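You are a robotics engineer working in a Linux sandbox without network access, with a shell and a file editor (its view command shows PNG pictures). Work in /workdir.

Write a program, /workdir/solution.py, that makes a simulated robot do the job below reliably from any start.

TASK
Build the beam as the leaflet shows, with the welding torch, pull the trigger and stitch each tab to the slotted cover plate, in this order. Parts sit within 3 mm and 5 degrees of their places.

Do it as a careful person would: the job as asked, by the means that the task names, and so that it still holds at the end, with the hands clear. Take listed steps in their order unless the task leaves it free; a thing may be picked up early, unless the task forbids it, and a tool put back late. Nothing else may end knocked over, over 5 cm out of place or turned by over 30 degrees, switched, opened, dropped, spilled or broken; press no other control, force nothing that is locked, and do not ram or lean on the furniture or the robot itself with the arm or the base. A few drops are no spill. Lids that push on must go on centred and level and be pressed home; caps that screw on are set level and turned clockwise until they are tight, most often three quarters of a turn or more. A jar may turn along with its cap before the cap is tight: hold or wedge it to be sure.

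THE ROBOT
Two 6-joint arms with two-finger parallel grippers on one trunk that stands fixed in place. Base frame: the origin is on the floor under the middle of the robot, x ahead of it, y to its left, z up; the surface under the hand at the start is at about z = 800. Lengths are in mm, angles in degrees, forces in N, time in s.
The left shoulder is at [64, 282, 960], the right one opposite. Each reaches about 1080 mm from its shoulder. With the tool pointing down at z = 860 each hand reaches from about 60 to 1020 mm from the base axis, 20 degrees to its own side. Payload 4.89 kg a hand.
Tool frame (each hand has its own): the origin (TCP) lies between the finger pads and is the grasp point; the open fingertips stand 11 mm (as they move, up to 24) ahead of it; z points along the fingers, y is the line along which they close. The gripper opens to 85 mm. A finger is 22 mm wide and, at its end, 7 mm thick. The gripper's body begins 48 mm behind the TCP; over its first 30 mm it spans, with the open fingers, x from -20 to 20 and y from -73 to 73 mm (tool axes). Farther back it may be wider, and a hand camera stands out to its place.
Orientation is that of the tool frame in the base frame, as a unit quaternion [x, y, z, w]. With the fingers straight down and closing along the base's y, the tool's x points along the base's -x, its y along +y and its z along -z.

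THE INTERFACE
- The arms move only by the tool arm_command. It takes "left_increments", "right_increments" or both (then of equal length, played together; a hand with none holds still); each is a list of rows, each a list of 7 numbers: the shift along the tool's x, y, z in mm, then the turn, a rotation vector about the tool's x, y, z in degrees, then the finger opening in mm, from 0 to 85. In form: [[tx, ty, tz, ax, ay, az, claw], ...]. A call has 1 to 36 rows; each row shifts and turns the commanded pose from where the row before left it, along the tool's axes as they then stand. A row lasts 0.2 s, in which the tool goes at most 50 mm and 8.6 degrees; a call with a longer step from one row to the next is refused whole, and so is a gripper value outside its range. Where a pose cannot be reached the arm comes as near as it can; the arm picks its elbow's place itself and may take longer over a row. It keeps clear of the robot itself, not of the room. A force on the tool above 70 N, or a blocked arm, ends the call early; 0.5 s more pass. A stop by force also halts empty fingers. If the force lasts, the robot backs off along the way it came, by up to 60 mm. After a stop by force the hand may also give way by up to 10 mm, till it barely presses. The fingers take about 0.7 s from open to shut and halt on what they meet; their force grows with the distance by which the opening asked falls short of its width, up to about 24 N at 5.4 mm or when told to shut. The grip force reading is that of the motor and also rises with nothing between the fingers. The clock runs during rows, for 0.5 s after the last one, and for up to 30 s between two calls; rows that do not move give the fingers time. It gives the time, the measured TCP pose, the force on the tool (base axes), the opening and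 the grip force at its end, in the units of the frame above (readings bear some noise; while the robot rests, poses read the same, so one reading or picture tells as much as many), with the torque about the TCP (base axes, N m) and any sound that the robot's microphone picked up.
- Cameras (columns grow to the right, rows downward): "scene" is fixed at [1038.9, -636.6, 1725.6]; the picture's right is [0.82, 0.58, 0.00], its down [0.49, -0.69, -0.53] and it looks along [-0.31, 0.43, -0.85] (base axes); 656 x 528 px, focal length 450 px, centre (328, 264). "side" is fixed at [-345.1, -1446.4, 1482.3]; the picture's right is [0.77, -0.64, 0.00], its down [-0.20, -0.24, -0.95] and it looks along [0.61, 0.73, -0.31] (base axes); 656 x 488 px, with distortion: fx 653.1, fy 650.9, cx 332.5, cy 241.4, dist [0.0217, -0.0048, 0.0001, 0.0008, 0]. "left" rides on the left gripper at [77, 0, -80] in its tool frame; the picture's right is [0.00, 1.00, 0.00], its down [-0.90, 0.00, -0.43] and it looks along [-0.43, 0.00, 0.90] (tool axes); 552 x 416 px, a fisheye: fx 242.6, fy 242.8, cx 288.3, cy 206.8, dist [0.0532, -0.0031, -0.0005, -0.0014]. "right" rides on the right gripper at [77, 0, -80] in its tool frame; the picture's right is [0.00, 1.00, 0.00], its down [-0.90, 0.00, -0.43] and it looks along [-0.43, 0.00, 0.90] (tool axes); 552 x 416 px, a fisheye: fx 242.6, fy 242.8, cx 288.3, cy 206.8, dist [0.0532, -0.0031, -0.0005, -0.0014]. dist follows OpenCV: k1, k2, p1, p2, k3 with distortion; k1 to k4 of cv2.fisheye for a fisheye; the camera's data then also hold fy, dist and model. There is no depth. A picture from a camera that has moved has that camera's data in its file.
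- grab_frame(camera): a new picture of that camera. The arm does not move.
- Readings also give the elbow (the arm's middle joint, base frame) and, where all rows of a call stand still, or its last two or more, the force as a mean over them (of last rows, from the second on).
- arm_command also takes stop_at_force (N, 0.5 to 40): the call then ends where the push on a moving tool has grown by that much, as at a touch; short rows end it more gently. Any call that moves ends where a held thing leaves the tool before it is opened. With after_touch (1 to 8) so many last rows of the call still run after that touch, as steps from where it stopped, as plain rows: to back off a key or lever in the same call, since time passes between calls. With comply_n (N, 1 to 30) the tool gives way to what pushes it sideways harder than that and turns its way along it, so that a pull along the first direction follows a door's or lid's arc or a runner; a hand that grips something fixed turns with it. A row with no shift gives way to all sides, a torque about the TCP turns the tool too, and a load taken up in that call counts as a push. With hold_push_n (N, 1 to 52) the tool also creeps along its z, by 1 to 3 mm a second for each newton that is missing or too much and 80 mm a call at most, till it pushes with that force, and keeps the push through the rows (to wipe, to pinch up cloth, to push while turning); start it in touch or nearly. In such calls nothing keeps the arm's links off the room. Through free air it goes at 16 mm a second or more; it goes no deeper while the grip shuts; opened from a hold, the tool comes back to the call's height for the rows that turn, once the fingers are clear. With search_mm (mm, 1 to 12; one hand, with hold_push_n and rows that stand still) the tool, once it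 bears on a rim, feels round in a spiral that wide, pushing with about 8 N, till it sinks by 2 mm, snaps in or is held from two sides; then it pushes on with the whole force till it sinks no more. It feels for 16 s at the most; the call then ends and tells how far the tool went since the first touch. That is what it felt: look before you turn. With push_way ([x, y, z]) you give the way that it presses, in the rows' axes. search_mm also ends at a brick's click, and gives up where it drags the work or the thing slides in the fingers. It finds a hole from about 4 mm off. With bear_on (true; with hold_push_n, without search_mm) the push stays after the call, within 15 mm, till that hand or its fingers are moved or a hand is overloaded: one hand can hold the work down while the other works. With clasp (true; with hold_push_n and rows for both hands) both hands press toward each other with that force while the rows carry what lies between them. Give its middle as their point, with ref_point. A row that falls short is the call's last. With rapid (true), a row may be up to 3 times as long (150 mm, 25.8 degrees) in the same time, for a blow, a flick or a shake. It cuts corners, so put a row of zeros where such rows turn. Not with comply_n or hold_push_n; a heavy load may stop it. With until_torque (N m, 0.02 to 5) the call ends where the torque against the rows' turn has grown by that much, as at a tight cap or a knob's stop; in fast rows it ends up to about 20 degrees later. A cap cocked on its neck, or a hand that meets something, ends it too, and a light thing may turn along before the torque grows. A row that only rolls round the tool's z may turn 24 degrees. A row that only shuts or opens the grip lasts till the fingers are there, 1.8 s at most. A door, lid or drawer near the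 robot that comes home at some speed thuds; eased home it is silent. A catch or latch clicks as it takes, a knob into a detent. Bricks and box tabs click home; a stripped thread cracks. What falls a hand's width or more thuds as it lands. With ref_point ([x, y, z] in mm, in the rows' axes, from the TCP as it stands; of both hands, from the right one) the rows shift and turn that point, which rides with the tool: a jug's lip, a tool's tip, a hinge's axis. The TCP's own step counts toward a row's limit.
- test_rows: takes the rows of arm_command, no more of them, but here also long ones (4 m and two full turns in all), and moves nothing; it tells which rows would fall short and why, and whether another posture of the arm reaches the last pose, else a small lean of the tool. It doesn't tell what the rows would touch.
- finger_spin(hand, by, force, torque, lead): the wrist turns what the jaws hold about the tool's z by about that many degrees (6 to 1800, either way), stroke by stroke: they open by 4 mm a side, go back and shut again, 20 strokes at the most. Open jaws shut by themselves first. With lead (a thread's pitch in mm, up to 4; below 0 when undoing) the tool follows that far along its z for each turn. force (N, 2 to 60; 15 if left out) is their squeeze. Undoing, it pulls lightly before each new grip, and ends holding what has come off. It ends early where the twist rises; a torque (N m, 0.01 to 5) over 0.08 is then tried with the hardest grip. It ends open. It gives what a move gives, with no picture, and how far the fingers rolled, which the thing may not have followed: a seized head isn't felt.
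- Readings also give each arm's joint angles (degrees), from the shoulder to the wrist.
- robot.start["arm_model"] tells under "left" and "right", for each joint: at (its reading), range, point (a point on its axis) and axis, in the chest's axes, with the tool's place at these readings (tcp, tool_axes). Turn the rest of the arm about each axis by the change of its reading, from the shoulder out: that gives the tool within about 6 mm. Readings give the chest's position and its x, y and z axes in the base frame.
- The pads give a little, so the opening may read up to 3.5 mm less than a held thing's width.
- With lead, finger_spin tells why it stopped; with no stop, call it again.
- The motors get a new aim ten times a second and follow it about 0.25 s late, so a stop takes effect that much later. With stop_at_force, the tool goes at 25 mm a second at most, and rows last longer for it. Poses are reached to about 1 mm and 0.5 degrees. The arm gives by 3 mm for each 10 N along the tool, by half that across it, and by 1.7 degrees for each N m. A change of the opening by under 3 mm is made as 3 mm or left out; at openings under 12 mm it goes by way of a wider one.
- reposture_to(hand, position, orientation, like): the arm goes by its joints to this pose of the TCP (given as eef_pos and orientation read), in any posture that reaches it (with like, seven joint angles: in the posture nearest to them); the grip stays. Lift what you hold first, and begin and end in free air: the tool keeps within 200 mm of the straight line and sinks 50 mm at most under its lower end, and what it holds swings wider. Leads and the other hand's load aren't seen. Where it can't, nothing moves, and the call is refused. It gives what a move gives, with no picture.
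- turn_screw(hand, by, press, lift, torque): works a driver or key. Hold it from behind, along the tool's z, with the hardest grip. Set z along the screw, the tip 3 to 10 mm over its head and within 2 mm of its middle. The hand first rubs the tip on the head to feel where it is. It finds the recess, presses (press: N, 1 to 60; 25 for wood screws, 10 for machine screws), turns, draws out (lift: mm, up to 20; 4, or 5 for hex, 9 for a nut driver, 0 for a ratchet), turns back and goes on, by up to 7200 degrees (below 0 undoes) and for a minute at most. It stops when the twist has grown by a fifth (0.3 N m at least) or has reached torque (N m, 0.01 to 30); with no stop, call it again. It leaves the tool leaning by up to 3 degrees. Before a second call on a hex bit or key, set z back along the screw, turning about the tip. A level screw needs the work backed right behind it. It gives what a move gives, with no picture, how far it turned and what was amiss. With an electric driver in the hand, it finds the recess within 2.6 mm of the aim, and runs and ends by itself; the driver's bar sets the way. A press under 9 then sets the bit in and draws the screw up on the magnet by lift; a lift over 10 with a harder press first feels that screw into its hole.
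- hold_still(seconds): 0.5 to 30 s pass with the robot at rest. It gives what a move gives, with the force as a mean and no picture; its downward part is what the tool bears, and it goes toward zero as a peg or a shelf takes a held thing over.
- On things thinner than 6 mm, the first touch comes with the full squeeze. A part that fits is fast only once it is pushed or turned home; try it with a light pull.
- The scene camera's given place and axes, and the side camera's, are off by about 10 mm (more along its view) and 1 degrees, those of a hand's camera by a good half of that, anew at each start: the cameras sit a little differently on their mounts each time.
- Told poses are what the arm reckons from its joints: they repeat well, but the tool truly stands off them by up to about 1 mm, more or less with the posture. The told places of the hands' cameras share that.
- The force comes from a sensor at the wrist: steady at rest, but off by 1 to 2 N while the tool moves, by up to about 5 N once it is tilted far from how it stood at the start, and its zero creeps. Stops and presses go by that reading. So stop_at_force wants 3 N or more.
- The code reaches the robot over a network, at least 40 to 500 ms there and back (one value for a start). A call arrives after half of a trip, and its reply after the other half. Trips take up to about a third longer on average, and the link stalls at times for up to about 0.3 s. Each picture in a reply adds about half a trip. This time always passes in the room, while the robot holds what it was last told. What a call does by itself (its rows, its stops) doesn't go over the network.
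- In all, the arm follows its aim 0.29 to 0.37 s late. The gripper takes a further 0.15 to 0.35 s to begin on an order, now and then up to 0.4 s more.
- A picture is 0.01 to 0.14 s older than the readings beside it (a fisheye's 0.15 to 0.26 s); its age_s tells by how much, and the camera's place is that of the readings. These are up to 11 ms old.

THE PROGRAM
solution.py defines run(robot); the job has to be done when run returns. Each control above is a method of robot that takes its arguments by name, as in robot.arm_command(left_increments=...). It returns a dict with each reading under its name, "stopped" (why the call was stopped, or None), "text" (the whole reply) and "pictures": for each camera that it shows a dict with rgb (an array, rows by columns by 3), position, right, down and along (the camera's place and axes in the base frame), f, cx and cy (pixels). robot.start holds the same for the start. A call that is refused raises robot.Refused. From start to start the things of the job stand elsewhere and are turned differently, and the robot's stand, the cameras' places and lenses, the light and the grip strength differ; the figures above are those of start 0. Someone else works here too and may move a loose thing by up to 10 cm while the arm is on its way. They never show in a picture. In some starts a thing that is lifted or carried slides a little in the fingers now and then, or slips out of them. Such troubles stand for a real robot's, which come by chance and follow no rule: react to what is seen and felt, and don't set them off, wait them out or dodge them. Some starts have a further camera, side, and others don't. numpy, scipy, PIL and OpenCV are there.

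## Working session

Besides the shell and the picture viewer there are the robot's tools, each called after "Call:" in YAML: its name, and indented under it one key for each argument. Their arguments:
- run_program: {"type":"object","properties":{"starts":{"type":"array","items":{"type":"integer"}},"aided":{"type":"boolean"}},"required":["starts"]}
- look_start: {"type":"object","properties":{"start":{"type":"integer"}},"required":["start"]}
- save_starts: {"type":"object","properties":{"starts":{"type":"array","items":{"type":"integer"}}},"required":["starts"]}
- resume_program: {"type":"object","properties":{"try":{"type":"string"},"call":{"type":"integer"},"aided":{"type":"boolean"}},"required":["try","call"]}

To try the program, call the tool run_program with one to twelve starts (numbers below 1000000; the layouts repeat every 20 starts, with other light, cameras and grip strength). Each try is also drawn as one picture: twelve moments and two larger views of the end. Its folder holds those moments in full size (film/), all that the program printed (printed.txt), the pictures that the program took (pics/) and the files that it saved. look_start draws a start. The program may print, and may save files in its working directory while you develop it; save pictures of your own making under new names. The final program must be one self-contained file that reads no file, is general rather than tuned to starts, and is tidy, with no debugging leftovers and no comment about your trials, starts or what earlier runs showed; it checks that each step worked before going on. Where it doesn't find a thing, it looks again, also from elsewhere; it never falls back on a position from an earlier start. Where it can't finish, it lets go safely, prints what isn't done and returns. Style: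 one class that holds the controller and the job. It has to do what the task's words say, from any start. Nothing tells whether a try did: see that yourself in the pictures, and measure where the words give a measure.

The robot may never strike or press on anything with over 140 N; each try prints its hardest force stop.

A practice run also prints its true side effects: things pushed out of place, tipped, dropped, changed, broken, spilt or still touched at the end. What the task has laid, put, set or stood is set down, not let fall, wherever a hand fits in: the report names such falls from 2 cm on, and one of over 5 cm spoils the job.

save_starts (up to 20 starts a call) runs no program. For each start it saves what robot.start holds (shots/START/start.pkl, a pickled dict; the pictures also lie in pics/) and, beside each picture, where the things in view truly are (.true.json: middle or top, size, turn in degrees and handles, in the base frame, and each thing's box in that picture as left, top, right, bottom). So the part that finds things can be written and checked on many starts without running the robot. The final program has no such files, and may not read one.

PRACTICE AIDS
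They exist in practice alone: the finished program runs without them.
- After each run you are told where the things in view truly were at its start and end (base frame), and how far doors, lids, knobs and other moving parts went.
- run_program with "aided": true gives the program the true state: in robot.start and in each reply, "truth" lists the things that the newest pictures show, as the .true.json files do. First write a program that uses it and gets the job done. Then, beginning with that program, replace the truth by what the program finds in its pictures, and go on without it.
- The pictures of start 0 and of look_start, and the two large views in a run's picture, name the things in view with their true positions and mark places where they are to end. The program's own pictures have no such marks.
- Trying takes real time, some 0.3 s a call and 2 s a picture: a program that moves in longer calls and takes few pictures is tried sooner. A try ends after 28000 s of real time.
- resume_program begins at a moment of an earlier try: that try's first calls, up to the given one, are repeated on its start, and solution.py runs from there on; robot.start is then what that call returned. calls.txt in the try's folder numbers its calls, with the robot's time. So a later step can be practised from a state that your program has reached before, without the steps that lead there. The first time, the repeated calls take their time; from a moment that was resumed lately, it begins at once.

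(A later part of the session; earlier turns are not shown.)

Call:
run_program:
  starts: [86,87,88,89,90,91,93,94,96,97,98,99]

```text
start 86: the program ran to its end; ended at 1005 s after 425 calls; force stops 0; side effects: none; picture: runs/084_start86/film.png
truly, at the start (base frame, mm): long notched rail middle [615.0, 347.0, 829.0], turned 0.0 degrees; long notched rail middle [615.0, 307.0, 829.0], turned 0.0 degrees; short cross rib middle [534.0, 237.0, 831.0], turned -90.0 degrees; short cross rib middle [588.0, 237.0, 831.0], turned -90.0 degrees; short cross rib middle [642.0, 237.0, 831.0], turned -90.0 degrees; short cross rib middle [696.0, 237.0, 831.0], turned -90.0 degrees; slotted cover plate middle [615.0, 141.0, 827.0], turned 0.0 degrees; welding torch middle [745.0, -191.0, 814.0], turned -144.0 degrees; trigger mode dial middle [730.0, 545.0, 1068.0], turned to 0.0 degrees (shut 0.0, open 70.0); welding magnet middle [555.0, 426.0, 808.0], turned 10.0 degrees; magnetic earth clamp middle [545.0, 565.0, 831.0], turned -90.0 degrees; beam parts board middle [615.0, 235.0, 812.0], turned -90.0 degrees; current dial middle [730.0, 665.0, 1068.0], turned to 100.0 degrees (shut 0.0, open 200.0); welder power switch middle [730.0, 680.0, 985.0], turned to 90.0 degrees (shut 0.0, open 90.0); beam jig middle [585.0, -35.0, 813.0], turned -90.0 degrees; steel test coupon middle [550.0, -235.0, 803.0], turned -86.0 degrees
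truly, at the end (base frame, mm): long notched rail middle [565.0, -37.0, 832.0], turned -90.0 degrees; long notched rail middle [605.0, -37.0, 832.0], turned -90.0 degrees; short cross rib middle [585.0, -112.0, 834.0], turned 0.0 degrees; short cross rib middle [585.0, -62.0, 834.0], turned 0.0 degrees; short cross rib middle [585.0, -12.0, 834.0], turned -1.0 degrees; short cross rib middle [586.0, 38.0, 834.0], turned 0.0 degrees; slotted cover plate middle [586.0, -38.0, 854.0], turned -90.0 degrees; welding torch middle [743.0, -191.0, 814.0], turned -144.0 degrees; wire brush middle [545.0, -500.0, 820.0], turned 93.0 degrees; welding magnet middle [555.0, 426.0, 808.0], turned 10.0 degrees; magnetic earth clamp middle [545.0, 565.0, 831.0], turned -90.0 degrees; steel test coupon middle [550.0, -235.0, 803.0], turned -86.0 degrees; pliers middle [633.0, -462.0, 808.0], turned -82.0 degrees; trigger mode dial middle [730.0, 545.0, 1068.0], turned to 0.0 degrees (shut 0.0, open 70.0); beam parts board middle [615.0, 235.0, 812.0], turned -90.0 degrees; steel test coupon middle [658.0, -241.0, 803.0], turned -109.0 degrees
truly, parts that move: trigger mode dial turns from 0 (shut) to 70 (open) degrees: 0 at the start, 0 to 0 on the way, 0 at the end; current dial turns from 0 (shut) to 200 (open) degrees: 100 at the start, 100 to 100 on the way, 100 at the end; welder power switch turns from 0 (shut) to 90 (open) degrees: 90 at the start, 90 to 90 on the way, 90 at the end; torch trigger slides from 0 (shut) to 4 (open) mm: -0 at the start, -0 to 4.1 on the way, -0 at the end
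The beam is built, each tab is stitched and the torch is back in its place.

start 87: the program ran to its end; ended at 667 s after 313 calls; force stops 0; side effects: none; picture: runs/084_start87/film.png
truly, at the start (base frame, mm): long notched rail middle [665.0, 247.0, 829.0], turned 0.0 degrees; long notched rail middle [665.0, 207.0, 829.0], turned 0.0 degrees; short cross rib middle [584.0, 137.0, 831.0], turned -90.0 degrees; short cross rib middle [638.0, 137.0, 831.0], turned -90.0 degrees; short cross rib middle [692.0, 137.0, 831.0], turned -90.0 degrees; short cross rib middle [746.0, 137.0, 831.0], turned -90.0 degrees; slotted cover plate middle [665.0, 41.0, 827.0], turned 0.0 degrees; welding torch middle [795.0, -291.0, 814.0], turned -144.0 degrees; trigger mode dial middle [780.0, 445.0, 1068.0], turned to 0.0 degrees (shut 0.0, open 70.0); welding magnet middle [605.0, 326.0, 808.0], turned 10.0 degrees; magnetic earth clamp middle [595.0, 465.0, 831.0], turned -90.0 degrees; current dial middle [780.0, 565.0, 1068.0], turned to 100.0 degrees (shut 0.0, open 200.0); beam parts board middle [665.0, 135.0, 812.0], turned -90.0 degrees; beam jig middle [635.0, -135.0, 813.0], turned -90.0 degrees; steel test coupon middle [600.0, -335.0, 803.0], turned -86.0 degrees; earth plug middle [758.0, 570.0, 875.0], turned -90.0 degrees
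truly, at the end (base frame, mm): long notched rail middle [615.0, -136.0, 832.0], turned -90.0 degrees; long notched rail middle [655.0, -136.0, 832.0], turned -90.0 degrees; short cross rib middle [636.0, -210.0, 834.0], turned 0.0 degrees; short cross rib middle [636.0, -160.0, 834.0], turned 0.0 degrees; short cross rib middle [635.0, -110.0, 834.0], turned 0.0 degrees; short cross rib middle [636.0, -61.0, 834.0], turned 0.0 degrees; slotted cover plate middle [635.0, -136.0, 854.0], turned -90.0 degrees; welding torch middle [792.0, -291.0, 814.0], turned -143.0 degrees; magnetic earth clamp middle [595.0, 465.0, 831.0], turned -90.0 degrees; welding magnet middle [605.0, 326.0, 808.0], turned 10.0 degrees; steel test coupon middle [600.0, -335.0, 803.0], turned -86.0 degrees; wire brush middle [595.0, -600.0, 820.0], turned 93.0 degrees; trigger mode dial middle [780.0, 445.0, 1068.0], turned to 0.0 degrees (shut 0.0, open 70.0); steel test coupon middle [693.0, -356.0, 803.0], turned -102.0 degrees; pliers middle [672.0, -564.0, 808.0], turned -92.0 degrees; current dial middle [780.0, 565.0, 1068.0], turned to 100.0 degrees (shut 0.0, open 200.0)
truly, parts that move: trigger mode dial turns from 0 (shut) to 70 (open) degrees: 0 at the start, 0 to 0 on the way, 0 at the end; current dial turns from 0 (shut) to 200 (open) degrees: 100 at the start, 100 to 100 on the way, 100 at the end; torch trigger slides from 0 (shut) to 4 (open) mm: -0 at the start, -0 to 4 on the way, -0 at the end; gas test button slides from 0 (shut) to 4 (open) mm: -0 at the start, -0 to -0 on the way, -0 at the end
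The beam is built, each tab is stitched and the torch is back in its place.

start 88: the program ran to its end; ended at 842 s after 423 calls; force stops 0; side effects: none; picture: runs/084_start88/film.png
truly, at the start (base frame, mm): long notched rail middle [615.0, 247.0, 829.0], turned 0.0 degrees; long notched rail middle [615.0, 207.0, 829.0], turned 0.0 degrees; short cross rib middle [534.0, 137.0, 831.0], turned -90.0 degrees; short cross rib middle [588.0, 137.0, 831.0], turned -90.0 degrees; short cross rib middle [642.0, 137.0, 831.0], turned -90.0 degrees; short cross rib middle [696.0, 137.0, 831.0], turned -90.0 degrees; slotted cover plate middle [615.0, 41.0, 827.0], turned 0.0 degrees; welding torch middle [745.0, -291.0, 814.0], turned -144.0 degrees; beam jig middle [585.0, -135.0, 813.0], turned -90.0 degrees; steel test coupon middle [550.0, -335.0, 803.0], turned -86.0 degrees; gas nozzle middle [720.0, -117.0, 813.0], turned -144.0 degrees; steel test coupon middle [645.0, -361.0, 803.0], turned -85.0 degrees; trigger mode dial middle [730.0, 445.0, 1068.0], turned to 0.0 degrees (shut 0.0, open 70.0); beam parts board middle [615.0, 135.0, 812.0], turned -90.0 degrees; welding magnet middle [555.0, 326.0, 808.0], turned 10.0 degrees; torch trigger middle [761.0, -368.0, 815.0], slid to -0.0 (shut 0.0, open 4.0)
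truly, at the end (base frame, mm): long notched rail middle [565.0, -135.0, 832.0], turned -90.0 degrees; long notched rail middle [605.0, -136.0, 832.0], turned -90.0 degrees; short cross rib middle [585.0, -210.0, 834.0], turned 0.0 degrees; short cross rib middle [585.0, -160.0, 834.0], turned 0.0 degrees; short cross rib middle [584.0, -110.0, 835.0], turned -1.0 degrees; short cross rib middle [585.0, -61.0, 835.0], turned 180.0 degrees; slotted cover plate middle [585.0, -136.0, 855.0], turned -90.0 degrees; welding torch middle [743.0, -290.0, 814.0], turned -143.0 degrees; magnetic earth clamp middle [545.0, 465.0, 831.0], turned -90.0 degrees; welding magnet middle [555.0, 326.0, 808.0], turned 10.0 degrees; steel test coupon middle [550.0, -335.0, 803.0], turned -86.0 degrees; wire brush middle [545.0, -600.0, 820.0], turned 93.0 degrees; trigger mode dial middle [730.0, 445.0, 1068.0], turned to 0.0 degrees (shut 0.0, open 70.0); steel test coupon middle [645.0, -361.0, 803.0], turned -85.0 degrees; gas test button middle [733.0, 512.0, 985.0], slid to -0.0 (shut 0.0, open 4.0); current dial middle [730.0, 565.0, 1068.0], turned to 100.0 degrees (shut 0.0, open 200.0)
truly, parts that move: trigger mode dial turns from 0 (shut) to 70 (open) degrees: 0 at the start, 0 to 0 on the way, 0 at the end; torch trigger slides from 0 (shut) to 4 (open) mm: -0 at the start, -0 to 4.1 on the way, -0 at the end; gas test button slides from 0 (shut) to 4 (open) mm: -0 at the start, -0 to -0 on the way, -0 at the end; current dial turns from 0 (shut) to 200 (open) degrees: 100 at the start, 100 to 100 on the way, 100 at the end
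The beam is built, each tab is stitched and the torch is back in its place.

start 89: the program ran to its end; ended at 715 s after 329 calls; force stops 0; side effects: none; picture: runs/084_start89/film.png
truly, at the start (base frame, mm): long notched rail middle [665.0, 297.0, 829.0], turned 0.0 degrees; long notched rail middle [665.0, 257.0, 829.0], turned 0.0 degrees; short cross rib middle [584.0, 187.0, 831.0], turned -90.0 degrees; short cross rib middle [638.0, 187.0, 831.0], turned -90.0 degrees; short cross rib middle [692.0, 187.0, 831.0], turned -90.0 degrees; short cross rib middle [746.0, 187.0, 831.0], turned -90.0 degrees; slotted cover plate middle [665.0, 91.0, 827.0], turned 0.0 degrees; welding torch middle [795.0, -241.0, 814.0], turned -144.0 degrees; steel test coupon middle [600.0, -285.0, 803.0], turned -86.0 degrees; welding magnet middle [605.0, 376.0, 808.0], turned 10.0 degrees; beam jig middle [635.0, -85.0, 813.0], turned -90.0 degrees; beam parts board middle [665.0, 185.0, 812.0], turned -90.0 degrees; steel test coupon middle [720.0, -313.0, 803.0], turned -110.0 degrees; magnetic earth clamp middle [595.0, 515.0, 831.0], turned -90.0 degrees; gas nozzle middle [770.0, -67.0, 813.0], turned -144.0 degrees; torch trigger middle [811.0, -318.0, 815.0], slid to -0.0 (shut 0.0, open 4.0)
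truly, at the end (base frame, mm): long notched rail middle [615.0, -85.0, 832.0], turned -90.0 degrees; long notched rail middle [655.0, -85.0, 832.0], turned -90.0 degrees; short cross rib middle [636.0, -160.0, 834.0], turned 0.0 degrees; short cross rib middle [635.0, -110.0, 834.0], turned 0.0 degrees; short cross rib middle [635.0, -60.0, 834.0], turned 0.0 degrees; short cross rib middle [635.0, -10.0, 834.0], turned 0.0 degrees; slotted cover plate middle [635.0, -86.0, 854.0], turned -90.0 degrees; welding torch middle [793.0, -241.0, 814.0], turned -144.0 degrees; welding magnet middle [605.0, 376.0, 808.0], turned 10.0 degrees; magnetic earth clamp middle [595.0, 515.0, 831.0], turned -90.0 degrees; wire brush middle [595.0, -550.0, 820.0], turned 93.0 degrees; steel test coupon middle [600.0, -285.0, 803.0], turned -86.0 degrees; pliers middle [682.0, -512.0, 808.0], turned -82.0 degrees; trigger mode dial middle [780.0, 495.0, 1068.0], turned to 0.0 degrees (shut 0.0, open 70.0); steel test coupon middle [720.0, -313.0, 803.0], turned -110.0 degrees; gas test button middle [783.0, 562.0, 985.0], slid to -0.0 (shut 0.0, open 4.0)
truly, parts that move: torch trigger slides from 0 (shut) to 4 (open) mm: -0 at the start, -0 to 4 on the way, -0 at the end; trigger mode dial turns from 0 (shut) to 70 (open) degrees: 0 at the start, 0 to 0 on the way, 0 at the end; gas test button slides from 0 (shut) to 4 (open) mm: -0 at the start, -0 to -0 on the way, -0 at the end
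The beam is built, each tab is stitched and the torch is back in its place.

start 90: the program ran to its end; ended at 714 s after 314 calls; force stops 0; side effects: none; picture: runs/084_start90/film.png
truly, at the start (base frame, mm): long notched rail middle [615.0, 297.0, 829.0], turned 0.0 degrees; long notched rail middle [615.0, 257.0, 829.0], turned 0.0 degrees; short cross rib middle [534.0, 187.0, 831.0], turned -90.0 degrees; short cross rib middle [588.0, 187.0, 831.0], turned -90.0 degrees; short cross rib middle [642.0, 187.0, 831.0], turned -90.0 degrees; short cross rib middle [696.0, 187.0, 831.0], turned -90.0 degrees; slotted cover plate middle [615.0, 91.0, 827.0], turned 0.0 degrees; welding torch middle [745.0, -241.0, 814.0], turned -144.0 degrees; trigger mode dial middle [730.0, 495.0, 1068.0], turned to 0.0 degrees (shut 0.0, open 70.0); gas test button middle [732.0, 562.0, 985.0], slid to -0.0 (shut 0.0, open 4.0); current dial middle [730.0, 615.0, 1068.0], turned to 100.0 degrees (shut 0.0, open 200.0); welding magnet middle [555.0, 376.0, 808.0], turned 10.0 degrees; welder power switch middle [730.0, 630.0, 985.0], turned to 90.0 degrees (shut 0.0, open 90.0); beam parts board middle [615.0, 185.0, 812.0], turned -90.0 degrees; magnetic earth clamp middle [545.0, 515.0, 831.0], turned -90.0 degrees; leaflet middle [865.0, 160.0, 933.0], turned -90.0 degrees
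truly, at the end (base frame, mm): long notched rail middle [565.0, -85.0, 832.0], turned -90.0 degrees; long notched rail middle [605.0, -85.0, 832.0], turned -90.0 degrees; short cross rib middle [585.0, -160.0, 834.0], turned 0.0 degrees; short cross rib middle [585.0, -110.0, 834.0], turned 0.0 degrees; short cross rib middle [585.0, -61.0, 834.0], turned 0.0 degrees; short cross rib middle [586.0, -10.0, 834.0], turned 0.0 degrees; slotted cover plate middle [585.0, -86.0, 854.0], turned -90.0 degrees; welding torch middle [744.0, -240.0, 814.0], turned -144.0 degrees; welding magnet middle [555.0, 376.0, 808.0], turned 10.0 degrees; wire brush middle [545.0, -550.0, 820.0], turned 93.0 degrees; magnetic earth clamp middle [545.0, 515.0, 831.0], turned -90.0 degrees; steel test coupon middle [550.0, -285.0, 803.0], turned -86.0 degrees; trigger mode dial middle [730.0, 495.0, 1068.0], turned to 0.0 degrees (shut 0.0, open 70.0); pliers middle [633.0, -512.0, 808.0], turned -82.0 degrees; current dial middle [730.0, 615.0, 1068.0], turned to 100.0 degrees (shut 0.0, open 200.0); beam parts board middle [615.0, 185.0, 812.0], turned -90.0 degrees
truly, parts that move: trigger mode dial turns from 0 (shut) to 70 (open) degrees: 0 at the start, 0 to 0 on the way, 0 at the end; gas test button slides from 0 (shut) to 4 (open) mm: -0 at the start, -0 to -0 on the way, -0 at the end; current dial turns from 0 (shut) to 200 (open) degrees: 100 at the start, 100 to 100 on the way, 100 at the end; welder power switch turns from 0 (shut) to 90 (open) degrees: 90 at the start, 90 to 90 on the way, 90 at the end; torch trigger slides from 0 (shut) to 4 (open) mm: -0 at the start, -0 to 4.1 on the way, -0 at the end
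The beam is built, each tab is stitched and the torch is back in its place.

start 91: the program ran to its end; ended at 686 s after 312 calls; force stops 0; side effects: none; picture: runs/084_start91/film.png
truly, at the start (base frame, mm): long notched rail middle [665.0, 297.0, 829.0], turned 0.0 degrees; long notched rail middle [665.0, 257.0, 829.0], turned 0.0 degrees; short cross rib middle [584.0, 187.0, 831.0], turned -90.0 degrees; short cross rib middle [638.0, 187.0, 831.0], turned -90.0 degrees; short cross rib middle [692.0, 187.0, 831.0], turned -90.0 degrees; short cross rib middle [746.0, 187.0, 831.0], turned -90.0 degrees; slotted cover plate middle [665.0, 91.0, 827.0], turned 0.0 degrees; welding torch middle [795.0, -241.0, 814.0], turned -144.0 degrees; trigger mode dial middle [780.0, 495.0, 1068.0], turned to 0.0 degrees (shut 0.0, open 70.0); beam jig middle [635.0, -85.0, 813.0], turned -90.0 degrees; welding magnet middle [605.0, 376.0, 808.0], turned 10.0 degrees; beam parts board middle [665.0, 185.0, 812.0], turned -90.0 degrees; steel test coupon middle [600.0, -285.0, 803.0], turned -86.0 degrees; gas nozzle middle [770.0, -67.0, 813.0], turned -144.0 degrees; gas test button middle [783.0, 562.0, 985.0], slid to -0.0 (shut 0.0, open 4.0); magnetic earth clamp middle [595.0, 515.0, 831.0], turned -90.0 degrees
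truly, at the end (base frame, mm): long notched rail middle [615.0, -86.0, 832.0], turned -90.0 degrees; long notched rail middle [655.0, -85.0, 832.0], turned -90.0 degrees; short cross rib middle [636.0, -160.0, 835.0], turned 0.0 degrees; short cross rib middle [636.0, -110.0, 835.0], turned 0.0 degrees; short cross rib middle [636.0, -60.0, 835.0], turned 0.0 degrees; short cross rib middle [636.0, -10.0, 835.0], turned 0.0 degrees; slotted cover plate middle [635.0, -84.0, 855.0], turned -90.0 degrees; welding torch middle [792.0, -240.0, 814.0], turned -143.0 degrees; welding magnet middle [605.0, 376.0, 808.0], turned 10.0 degrees; magnetic earth clamp middle [595.0, 515.0, 831.0], turned -90.0 degrees; wire brush middle [595.0, -550.0, 820.0], turned 93.0 degrees; steel test coupon middle [600.0, -285.0, 803.0], turned -86.0 degrees; pliers middle [682.0, -512.0, 808.0], turned -82.0 degrees; trigger mode dial middle [780.0, 495.0, 1068.0], turned to 0.0 degrees (shut 0.0, open 70.0); beam parts board middle [665.0, 185.0, 812.0], turned -90.0 degrees; steel test coupon middle [747.0, -308.0, 803.0], turned -112.0 degrees
truly, parts that move: trigger mode dial turns from 0 (shut) to 70 (open) degrees: 0 at the start, 0 to 0 on the way, 0 at the end; gas test button slides from 0 (shut) to 4 (open) mm: -0 at the start, -0 to -0 on the way, -0 at the end; torch trigger slides from 0 (shut) to 4 (open) mm: -0 at the start, -0 to 4.1 on the way, -0 at the end
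The beam is built, each tab is stitched and the torch is back in its place.

start 93: the program ran to its end; ended at 832 s after 339 calls; force stops 0; side effects: none; picture: runs/084_start93/film.png
truly, at the start (base frame, mm): long notched rail middle [612.0, 294.0, 829.0], turned -1.0 degrees; long notched rail middle [611.0, 254.0, 829.0], turned -1.0 degrees; short cross rib middle [529.0, 186.0, 831.0], turned -91.0 degrees; short cross rib middle [583.0, 185.0, 831.0], turned -91.0 degrees; short cross rib middle [637.0, 184.0, 831.0], turned -91.0 degrees; short cross rib middle [691.0, 182.0, 831.0], turned -91.0 degrees; slotted cover plate middle [608.0, 88.0, 827.0], turned -1.0 degrees; welding torch middle [745.0, -241.0, 814.0], turned -144.0 degrees; welding magnet middle [555.0, 376.0, 808.0], turned 10.0 degrees; beam jig middle [585.0, -85.0, 813.0], turned -90.0 degrees; beam parts board middle [610.0, 182.0, 812.0], turned -91.0 degrees; steel test coupon middle [550.0, -285.0, 803.0], turned -86.0 degrees; gas nozzle middle [720.0, -67.0, 813.0], turned -144.0 degrees; magnetic earth clamp middle [545.0, 515.0, 831.0], turned -90.0 degrees; trigger mode dial middle [730.0, 495.0, 1068.0], turned to 0.0 degrees (shut 0.0, open 70.0); steel test coupon middle [653.0, -313.0, 803.0], turned -88.0 degrees
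truly, at the end (base frame, mm): long notched rail middle [565.0, -86.0, 832.0], turned -90.0 degrees; long notched rail middle [605.0, -86.0, 832.0], turned -90.0 degrees; short cross rib middle [585.0, -160.0, 834.0], turned 0.0 degrees; short cross rib middle [585.0, -110.0, 834.0], turned -1.0 degrees; short cross rib middle [586.0, -61.0, 834.0], turned 0.0 degrees; short cross rib middle [585.0, -11.0, 834.0], turned 0.0 degrees; slotted cover plate middle [585.0, -86.0, 854.0], turned -90.0 degrees; welding torch middle [743.0, -240.0, 814.0], turned -144.0 degrees; welding magnet middle [555.0, 376.0, 808.0], turned 10.0 degrees; magnetic earth clamp middle [545.0, 515.0, 831.0], turned -90.0 degrees; wire brush middle [545.0, -550.0, 820.0], turned 93.0 degrees; steel test coupon middle [550.0, -285.0, 803.0], turned -86.0 degrees; trigger mode dial middle [730.0, 495.0, 1068.0], turned to 0.0 degrees (shut 0.0, open 70.0); pliers middle [632.0, -512.0, 808.0], turned -82.0 degrees; steel test coupon middle [653.0, -313.0, 803.0], turned -88.0 degrees; beam parts board middle [610.0, 182.0, 812.0], turned -91.0 degrees
truly, parts that move: trigger mode dial turns from 0 (shut) to 70 (open) degrees: 0 at the start, 0 to 0 on the way, 0 at the end; torch trigger slides from 0 (shut) to 4 (open) mm: -0 at the start, -0 to 4.1 on the way, -0 at the end
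The beam is built, each tab is stitched and the torch is back in its place.

start 94: the program ran to its end; ended at 703 s after 314 calls; force stops 0; side effects: none; picture: runs/084_start94/film.png
truly, at the start (base frame, mm): long notched rail middle [665.0, 247.0, 829.0], turned 0.0 degrees; long notched rail middle [665.0, 207.0, 829.0], turned 0.0 degrees; short cross rib middle [584.0, 137.0, 831.0], turned -90.0 degrees; short cross rib middle [638.0, 137.0, 831.0], turned -90.0 degrees; short cross rib middle [692.0, 137.0, 831.0], turned -90.0 degrees; short cross rib middle [746.0, 137.0, 831.0], turned -90.0 degrees; slotted cover plate middle [665.0, 41.0, 827.0], turned 0.0 degrees; welding torch middle [795.0, -291.0, 814.0], turned -144.0 degrees; trigger mode dial middle [780.0, 445.0, 1068.0], turned to 0.0 degrees (shut 0.0, open 70.0); beam jig middle [635.0, -135.0, 813.0], turned -90.0 degrees; gas nozzle middle [770.0, -117.0, 813.0], turned -144.0 degrees; steel test coupon middle [600.0, -335.0, 803.0], turned -86.0 degrees; current dial middle [780.0, 565.0, 1068.0], turned to 100.0 degrees (shut 0.0, open 200.0); steel test coupon middle [686.0, -356.0, 803.0], turned -82.0 degrees; welding magnet middle [605.0, 326.0, 808.0], turned 10.0 degrees; magnetic earth clamp middle [595.0, 465.0, 831.0], turned -90.0 degrees
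truly, at the end (base frame, mm): long notched rail middle [615.0, -135.0, 832.0], turned -90.0 degrees; long notched rail middle [655.0, -135.0, 832.0], turned -90.0 degrees; short cross rib middle [636.0, -210.0, 834.0], turned 0.0 degrees; short cross rib middle [636.0, -161.0, 834.0], turned 0.0 degrees; short cross rib middle [636.0, -111.0, 834.0], turned 0.0 degrees; short cross rib middle [636.0, -60.0, 834.0], turned 0.0 degrees; slotted cover plate middle [635.0, -135.0, 854.0], turned -90.0 degrees; welding torch middle [792.0, -291.0, 814.0], turned -143.0 degrees; magnetic earth clamp middle [595.0, 465.0, 831.0], turned -90.0 degrees; welding magnet middle [605.0, 326.0, 808.0], turned 10.0 degrees; steel test coupon middle [600.0, -335.0, 803.0], turned -86.0 degrees; wire brush middle [595.0, -600.0, 820.0], turned 93.0 degrees; trigger mode dial middle [780.0, 445.0, 1068.0], turned to 0.0 degrees (shut 0.0, open 70.0); steel test coupon middle [686.0, -356.0, 803.0], turned -82.0 degrees; pliers middle [678.0, -563.0, 808.0], turned -90.0 degrees; current dial middle [780.0, 565.0, 1068.0], turned to 100.0 degrees (shut 0.0, open 200.0)
truly, parts that move: trigger mode dial turns from 0 (shut) to 70 (open) degrees: 0 at the start, 0 to 0 on the way, 0 at the end; current dial turns from 0 (shut) to 200 (open) degrees: 100 at the start, 100 to 100 on the way, 100 at the end; torch trigger slides from 0 (shut) to 4 (open) mm: -0 at the start, -0 to 4.1 on the way, -0 at the end; gas test button slides from 0 (shut) to 4 (open) mm: -0 at the start, -0 to -0 on the way, -0 at the end
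The beam is built, each tab is stitched and the torch is back in its place.

start 96: the program ran to its end; ended at 611 s after 312 calls; force stops 0; side effects: none; picture: runs/084_start96/film.png
truly, at the start (base frame, mm): long notched rail middle [665.0, 347.0, 829.0], turned 0.0 degrees; long notched rail middle [665.0, 307.0, 829.0], turned 0.0 degrees; short cross rib middle [584.0, 237.0, 831.0], turned -90.0 degrees; short cross rib middle [638.0, 237.0, 831.0], turned -90.0 degrees; short cross rib middle [692.0, 237.0, 831.0], turned -90.0 degrees; short cross rib middle [746.0, 237.0, 831.0], turned -90.0 degrees; slotted cover plate middle [665.0, 141.0, 827.0], turned 0.0 degrees; welding torch middle [795.0, -191.0, 814.0], turned -144.0 degrees; beam jig middle [635.0, -35.0, 813.0], turned -90.0 degrees; steel test coupon middle [600.0, -235.0, 803.0], turned -86.0 degrees; trigger mode dial middle [780.0, 545.0, 1068.0], turned to 0.0 degrees (shut 0.0, open 70.0); steel test coupon middle [724.0, -254.0, 803.0], turned -100.0 degrees; gas nozzle middle [770.0, -17.0, 813.0], turned -144.0 degrees; welding magnet middle [605.0, 426.0, 808.0], turned 10.0 degrees; torch trigger middle [811.0, -268.0, 815.0], slid to -0.0 (shut 0.0, open 4.0); gas test button middle [783.0, 612.0, 985.0], slid to -0.0 (shut 0.0, open 4.0)
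truly, at the end (base frame, mm): long notched rail middle [615.0, -35.0, 832.0], turned -90.0 degrees; long notched rail middle [655.0, -35.0, 832.0], turned -90.0 degrees; short cross rib middle [635.0, -110.0, 834.0], turned 0.0 degrees; short cross rib middle [635.0, -61.0, 834.0], turned 0.0 degrees; short cross rib middle [636.0, -11.0, 834.0], turned 0.0 degrees; short cross rib middle [636.0, 39.0, 834.0], turned 0.0 degrees; slotted cover plate middle [636.0, -35.0, 854.0], turned -90.0 degrees; welding torch middle [792.0, -191.0, 814.0], turned -143.0 degrees; wire brush middle [595.0, -500.0, 820.0], turned 93.0 degrees; welding magnet middle [605.0, 426.0, 808.0], turned 10.0 degrees; magnetic earth clamp middle [595.0, 565.0, 831.0], turned -90.0 degrees; steel test coupon middle [600.0, -235.0, 803.0], turned -86.0 degrees; pliers middle [682.0, -462.0, 808.0], turned -82.0 degrees; beam parts board middle [665.0, 235.0, 812.0], turned -90.0 degrees; trigger mode dial middle [780.0, 545.0, 1068.0], turned to 0.0 degrees (shut 0.0, open 70.0); spare gas nozzle middle [595.0, -700.0, 819.0], turned -90.0 degrees
truly, parts that move: trigger mode dial turns from 0 (shut) to 70 (open) degrees: 0 at the start, 0 to 0 on the way, 0 at the end; torch trigger slides from 0 (shut) to 4 (open) mm: -0 at the start, -0 to 4.1 on the way, -0 at the end; gas test button slides from 0 (shut) to 4 (open) mm: -0 at the start, -0 to -0 on the way, -0 at the end
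The beam is built, each tab is stitched and the torch is back in its place.

start 97: the program ran to its end; ended at 719 s after 320 calls; force stops 0; side effects: none; picture: runs/084_start97/film.png
truly, at the start (base frame, mm): long notched rail middle [615.0, 347.0, 829.0], turned 0.0 degrees; long notched rail middle [615.0, 307.0, 829.0], turned 0.0 degrees; short cross rib middle [534.0, 237.0, 831.0], turned -90.0 degrees; short cross rib middle [588.0, 237.0, 831.0], turned -90.0 degrees; short cross rib middle [642.0, 237.0, 831.0], turned -90.0 degrees; short cross rib middle [696.0, 237.0, 831.0], turned -90.0 degrees; slotted cover plate middle [615.0, 141.0, 827.0], turned 0.0 degrees; welding torch middle [745.0, -191.0, 814.0], turned -144.0 degrees; beam jig middle [585.0, -35.0, 813.0], turned -90.0 degrees; steel test coupon middle [550.0, -235.0, 803.0], turned -86.0 degrees; gas nozzle middle [720.0, -17.0, 813.0], turned -144.0 degrees; gas test button middle [733.0, 612.0, 985.0], slid to -0.0 (shut 0.0, open 4.0); current dial middle [730.0, 665.0, 1068.0], turned to 100.0 degrees (shut 0.0, open 200.0); steel test coupon middle [646.0, -255.0, 803.0], turned -71.0 degrees; welding magnet middle [555.0, 426.0, 808.0], turned 10.0 degrees; welder power switch middle [730.0, 680.0, 985.0], turned to 90.0 degrees (shut 0.0, open 90.0)
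truly, at the end (base frame, mm): long notched rail middle [565.0, -35.0, 832.0], turned -90.0 degrees; long notched rail middle [605.0, -35.0, 832.0], turned -90.0 degrees; short cross rib middle [585.0, -110.0, 835.0], turned 0.0 degrees; short cross rib middle [585.0, -60.0, 834.0], turned 1.0 degrees; short cross rib middle [586.0, -10.0, 834.0], turned 0.0 degrees; short cross rib middle [585.0, 40.0, 835.0], turned 0.0 degrees; slotted cover plate middle [585.0, -34.0, 855.0], turned -90.0 degrees; welding torch middle [744.0, -191.0, 814.0], turned -144.0 degrees; wire brush middle [545.0, -500.0, 820.0], turned 93.0 degrees; welding magnet middle [555.0, 426.0, 808.0], turned 10.0 degrees; magnetic earth clamp middle [545.0, 565.0, 831.0], turned -90.0 degrees; steel test coupon middle [550.0, -235.0, 803.0], turned -86.0 degrees; pliers middle [632.0, -462.0, 808.0], turned -82.0 degrees; beam parts board middle [615.0, 235.0, 812.0], turned -90.0 degrees; steel test coupon middle [646.0, -255.0, 803.0], turned -71.0 degrees; spare gas nozzle middle [545.0, -700.0, 819.0], turned -90.0 degrees
truly, parts that move: gas test button slides from 0 (shut) to 4 (open) mm: -0 at the start, -0 to -0 on the way, -0 at the end; current dial turns from 0 (shut) to 200 (open) degrees: 100 at the start, 100 to 100 on the way, 100 at the end; welder power switch turns from 0 (shut) to 90 (open) degrees: 90 at the start, 90 to 90 on the way, 90 at the end; torch trigger slides from 0 (shut) to 4 (open) mm: -0 at the start, -0 to 4 on the way, -0 at the end; trigger mode dial turns from 0 (shut) to 70 (open) degrees: 0 at the start, 0 to 0 on the way, 0 at the end
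The beam is built, each tab is stitched and the torch is back in its place.

start 98: the program ran to its end; ended at 696 s after 402 calls; force stops 0; side effects: none; picture: runs/084_start98/film.png
truly, at the start (base frame, mm): long notched rail middle [615.0, 247.0, 829.0], turned 0.0 degrees; long notched rail middle [615.0, 207.0, 829.0], turned 0.0 degrees; short cross rib middle [534.0, 137.0, 831.0], turned -90.0 degrees; short cross rib middle [588.0, 137.0, 831.0], turned -90.0 degrees; short cross rib middle [642.0, 137.0, 831.0], turned -90.0 degrees; short cross rib middle [696.0, 137.0, 831.0], turned -90.0 degrees; slotted cover plate middle [615.0, 41.0, 827.0], turned 0.0 degrees; welding torch middle [745.0, -291.0, 814.0], turned -144.0 degrees; beam jig middle [585.0, -135.0, 813.0], turned -90.0 degrees; beam parts board middle [615.0, 135.0, 812.0], turned -90.0 degrees; steel test coupon middle [550.0, -335.0, 803.0], turned -86.0 degrees; welding magnet middle [555.0, 326.0, 808.0], turned 10.0 degrees; steel test coupon middle [652.0, -342.0, 803.0], turned -89.0 degrees; gas nozzle middle [720.0, -117.0, 813.0], turned -144.0 degrees; gas test button middle [733.0, 512.0, 985.0], slid to -0.0 (shut 0.0, open 4.0); magnetic earth clamp middle [545.0, 465.0, 831.0], turned -90.0 degrees
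truly, at the end (base frame, mm): long notched rail middle [565.0, -136.0, 832.0], turned -90.0 degrees; long notched rail middle [605.0, -136.0, 832.0], turned -90.0 degrees; short cross rib middle [585.0, -210.0, 834.0], turned 0.0 degrees; short cross rib middle [585.0, -161.0, 834.0], turned 0.0 degrees; short cross rib middle [586.0, -111.0, 834.0], turned 0.0 degrees; short cross rib middle [586.0, -61.0, 834.0], turned 0.0 degrees; slotted cover plate middle [585.0, -136.0, 854.0], turned -90.0 degrees; welding torch middle [743.0, -291.0, 814.0], turned -144.0 degrees; magnetic earth clamp middle [545.0, 465.0, 831.0], turned -90.0 degrees; welding magnet middle [555.0, 326.0, 808.0], turned 10.0 degrees; steel test coupon middle [550.0, -335.0, 803.0], turned -86.0 degrees; wire brush middle [545.0, -600.0, 820.0], turned 93.0 degrees; steel test coupon middle [652.0, -342.0, 803.0], turned -89.0 degrees; pliers middle [632.0, -562.0, 808.0], turned -82.0 degrees; beam jig middle [585.0, -135.0, 813.0], turned -90.0 degrees; beam parts board middle [615.0, 135.0, 812.0], turned -90.0 degrees
truly, parts that move: gas test button slides from 0 (shut) to 4 (open) mm: -0 at the start, -0 to -0 on the way, -0 at the end; current dial turns from 0 (shut) to 200 (open) degrees: 100 at the start, 100 to 100 on the way, 100 at the end; torch trigger slides from 0 (shut) to 4 (open) mm: -0 at the start, -0 to 4.1 on the way, -0 at the end; trigger mode dial turns from 0 (shut) to 70 (open) degrees: 0 at the start, 0 to 0 on the way, 0 at the end
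The beam is built, each tab is stitched and the torch is back in its place.

start 99: the program ran to its end; ended at 1928 s after 520 calls; force stops 0; side effects: none; picture: runs/084_start99/film.png
truly, at the start (base frame, mm): long notched rail middle [615.0, 297.0, 829.0], turned 0.0 degrees; long notched rail middle [615.0, 257.0, 829.0], turned 0.0 degrees; short cross rib middle [534.0, 187.0, 831.0], turned -90.0 degrees; short cross rib middle [588.0, 187.0, 831.0], turned -90.0 degrees; short cross rib middle [642.0, 187.0, 831.0], turned -90.0 degrees; short cross rib middle [696.0, 187.0, 831.0], turned -90.0 degrees; slotted cover plate middle [615.0, 91.0, 827.0], turned 0.0 degrees; welding torch middle [745.0, -241.0, 814.0], turned -144.0 degrees; welding magnet middle [555.0, 376.0, 808.0], turned 10.0 degrees; beam parts board middle [615.0, 185.0, 812.0], turned -90.0 degrees; beam jig middle [585.0, -85.0, 813.0], turned -90.0 degrees; steel test coupon middle [550.0, -285.0, 803.0], turned -86.0 degrees; gas test button middle [733.0, 562.0, 985.0], slid to -0.0 (shut 0.0, open 4.0); magnetic earth clamp middle [545.0, 515.0, 831.0], turned -90.0 degrees; gas nozzle middle [720.0, -67.0, 813.0], turned -144.0 degrees; steel test coupon middle [696.0, -307.0, 803.0], turned -82.0 degrees
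truly, at the end (base frame, mm): long notched rail middle [565.0, -85.0, 832.0], turned -90.0 degrees; long notched rail middle [605.0, -86.0, 832.0], turned -90.0 degrees; short cross rib middle [585.0, -160.0, 834.0], turned -1.0 degrees; short cross rib middle [585.0, -111.0, 834.0], turned 0.0 degrees; short cross rib middle [585.0, -60.0, 834.0], turned 0.0 degrees; short cross rib middle [585.0, -10.0, 834.0], turned 0.0 degrees; slotted cover plate middle [585.0, -85.0, 854.0], turned -90.0 degrees; welding torch middle [627.0, -229.0, 851.0], turned -131.0 degrees; welding magnet middle [555.0, 376.0, 808.0], turned 10.0 degrees; wire brush middle [545.0, -550.0, 820.0], turned 93.0 degrees; magnetic earth clamp middle [545.0, 515.0, 831.0], turned -90.0 degrees; steel test coupon middle [550.0, -285.0, 803.0], turned -86.0 degrees; pliers middle [632.0, -512.0, 808.0], turned -82.0 degrees; torch trigger middle [659.0, -300.0, 840.0], slid to -0.0 (shut 0.0, open 4.0); beam parts board middle [615.0, 185.0, 812.0], turned -90.0 degrees; steel test coupon middle [696.0, -307.0, 803.0], turned -82.0 degrees
truly, parts that move: gas test button slides from 0 (shut) to 4 (open) mm: -0 at the start, -0 to -0 on the way, -0 at the end; torch trigger slides from 0 (shut) to 4 (open) mm: -0 at the start, -0 to 4 on the way, -0 at the end; current dial turns from 0 (shut) to 200 (open) degrees: 100 at the start, 100 to 100 on the way, 100 at the end; trigger mode dial turns from 0 (shut) to 70 (open) degrees: 0 at the start, 0 to 0 on the way, 0 at the end
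Stitching was broken off: the torch slipped out of the left hand.
The torch is set down: the torch slipped out of the left hand.
The torch is set down: the torch could not be picked up.
The torch is set down: the torch could not be picked up.
The torch is set down: the torch could not be picked up.
The torch is set down: the torch could not be picked up.
Stopped because the torch could not be worked; tabs still to be stitched: 3; the torch may not be back in its place.
```

```bash
cd /workdir; python dev/fin.py 084 | cut -c1-100; python -c "
import cv2;a=cv2.imread('pics/a.png');h=a.shape[0]//2;cv2.imwrite('pics/a1.png',a[:h]);cv2.imwrite('pics/a2.png',a[h:])"
```

```text
084_start86 4 The beam is built, each tab is stitched and the torch is back in its place.
084_start87 4 The beam is built, each tab is stitched and the torch is back in its place.
084_start88 4 The beam is built, each tab is stitched and the torch is back in its place.
084_start89 4 The beam is built, each tab is stitched and the torch is back in its place.
084_start90 4 The beam is built, each tab is stitched and the torch is back in its place.
084_start91 4 The beam is built, each tab is stitched and the torch is back in its place.
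084_start93 4 The beam is built, each tab is stitched and the torch is back in its place.
084_start94 4 The beam is built, each tab is stitched and the torch is back in its place.
084_start96 4 The beam is built, each tab is stitched and the torch is back in its place.
084_start97 4 The beam is built, each tab is stitched and the torch is back in its place.
084_start98 4 The beam is built, each tab is stitched and the torch is back in its place.
084_start99 1 ch could not be picked up.
The torch is set down: the torch could not be picked up.
Stopped because the torch could not be worked; tabs still to be stitched: 3; the torch may not be ba
```

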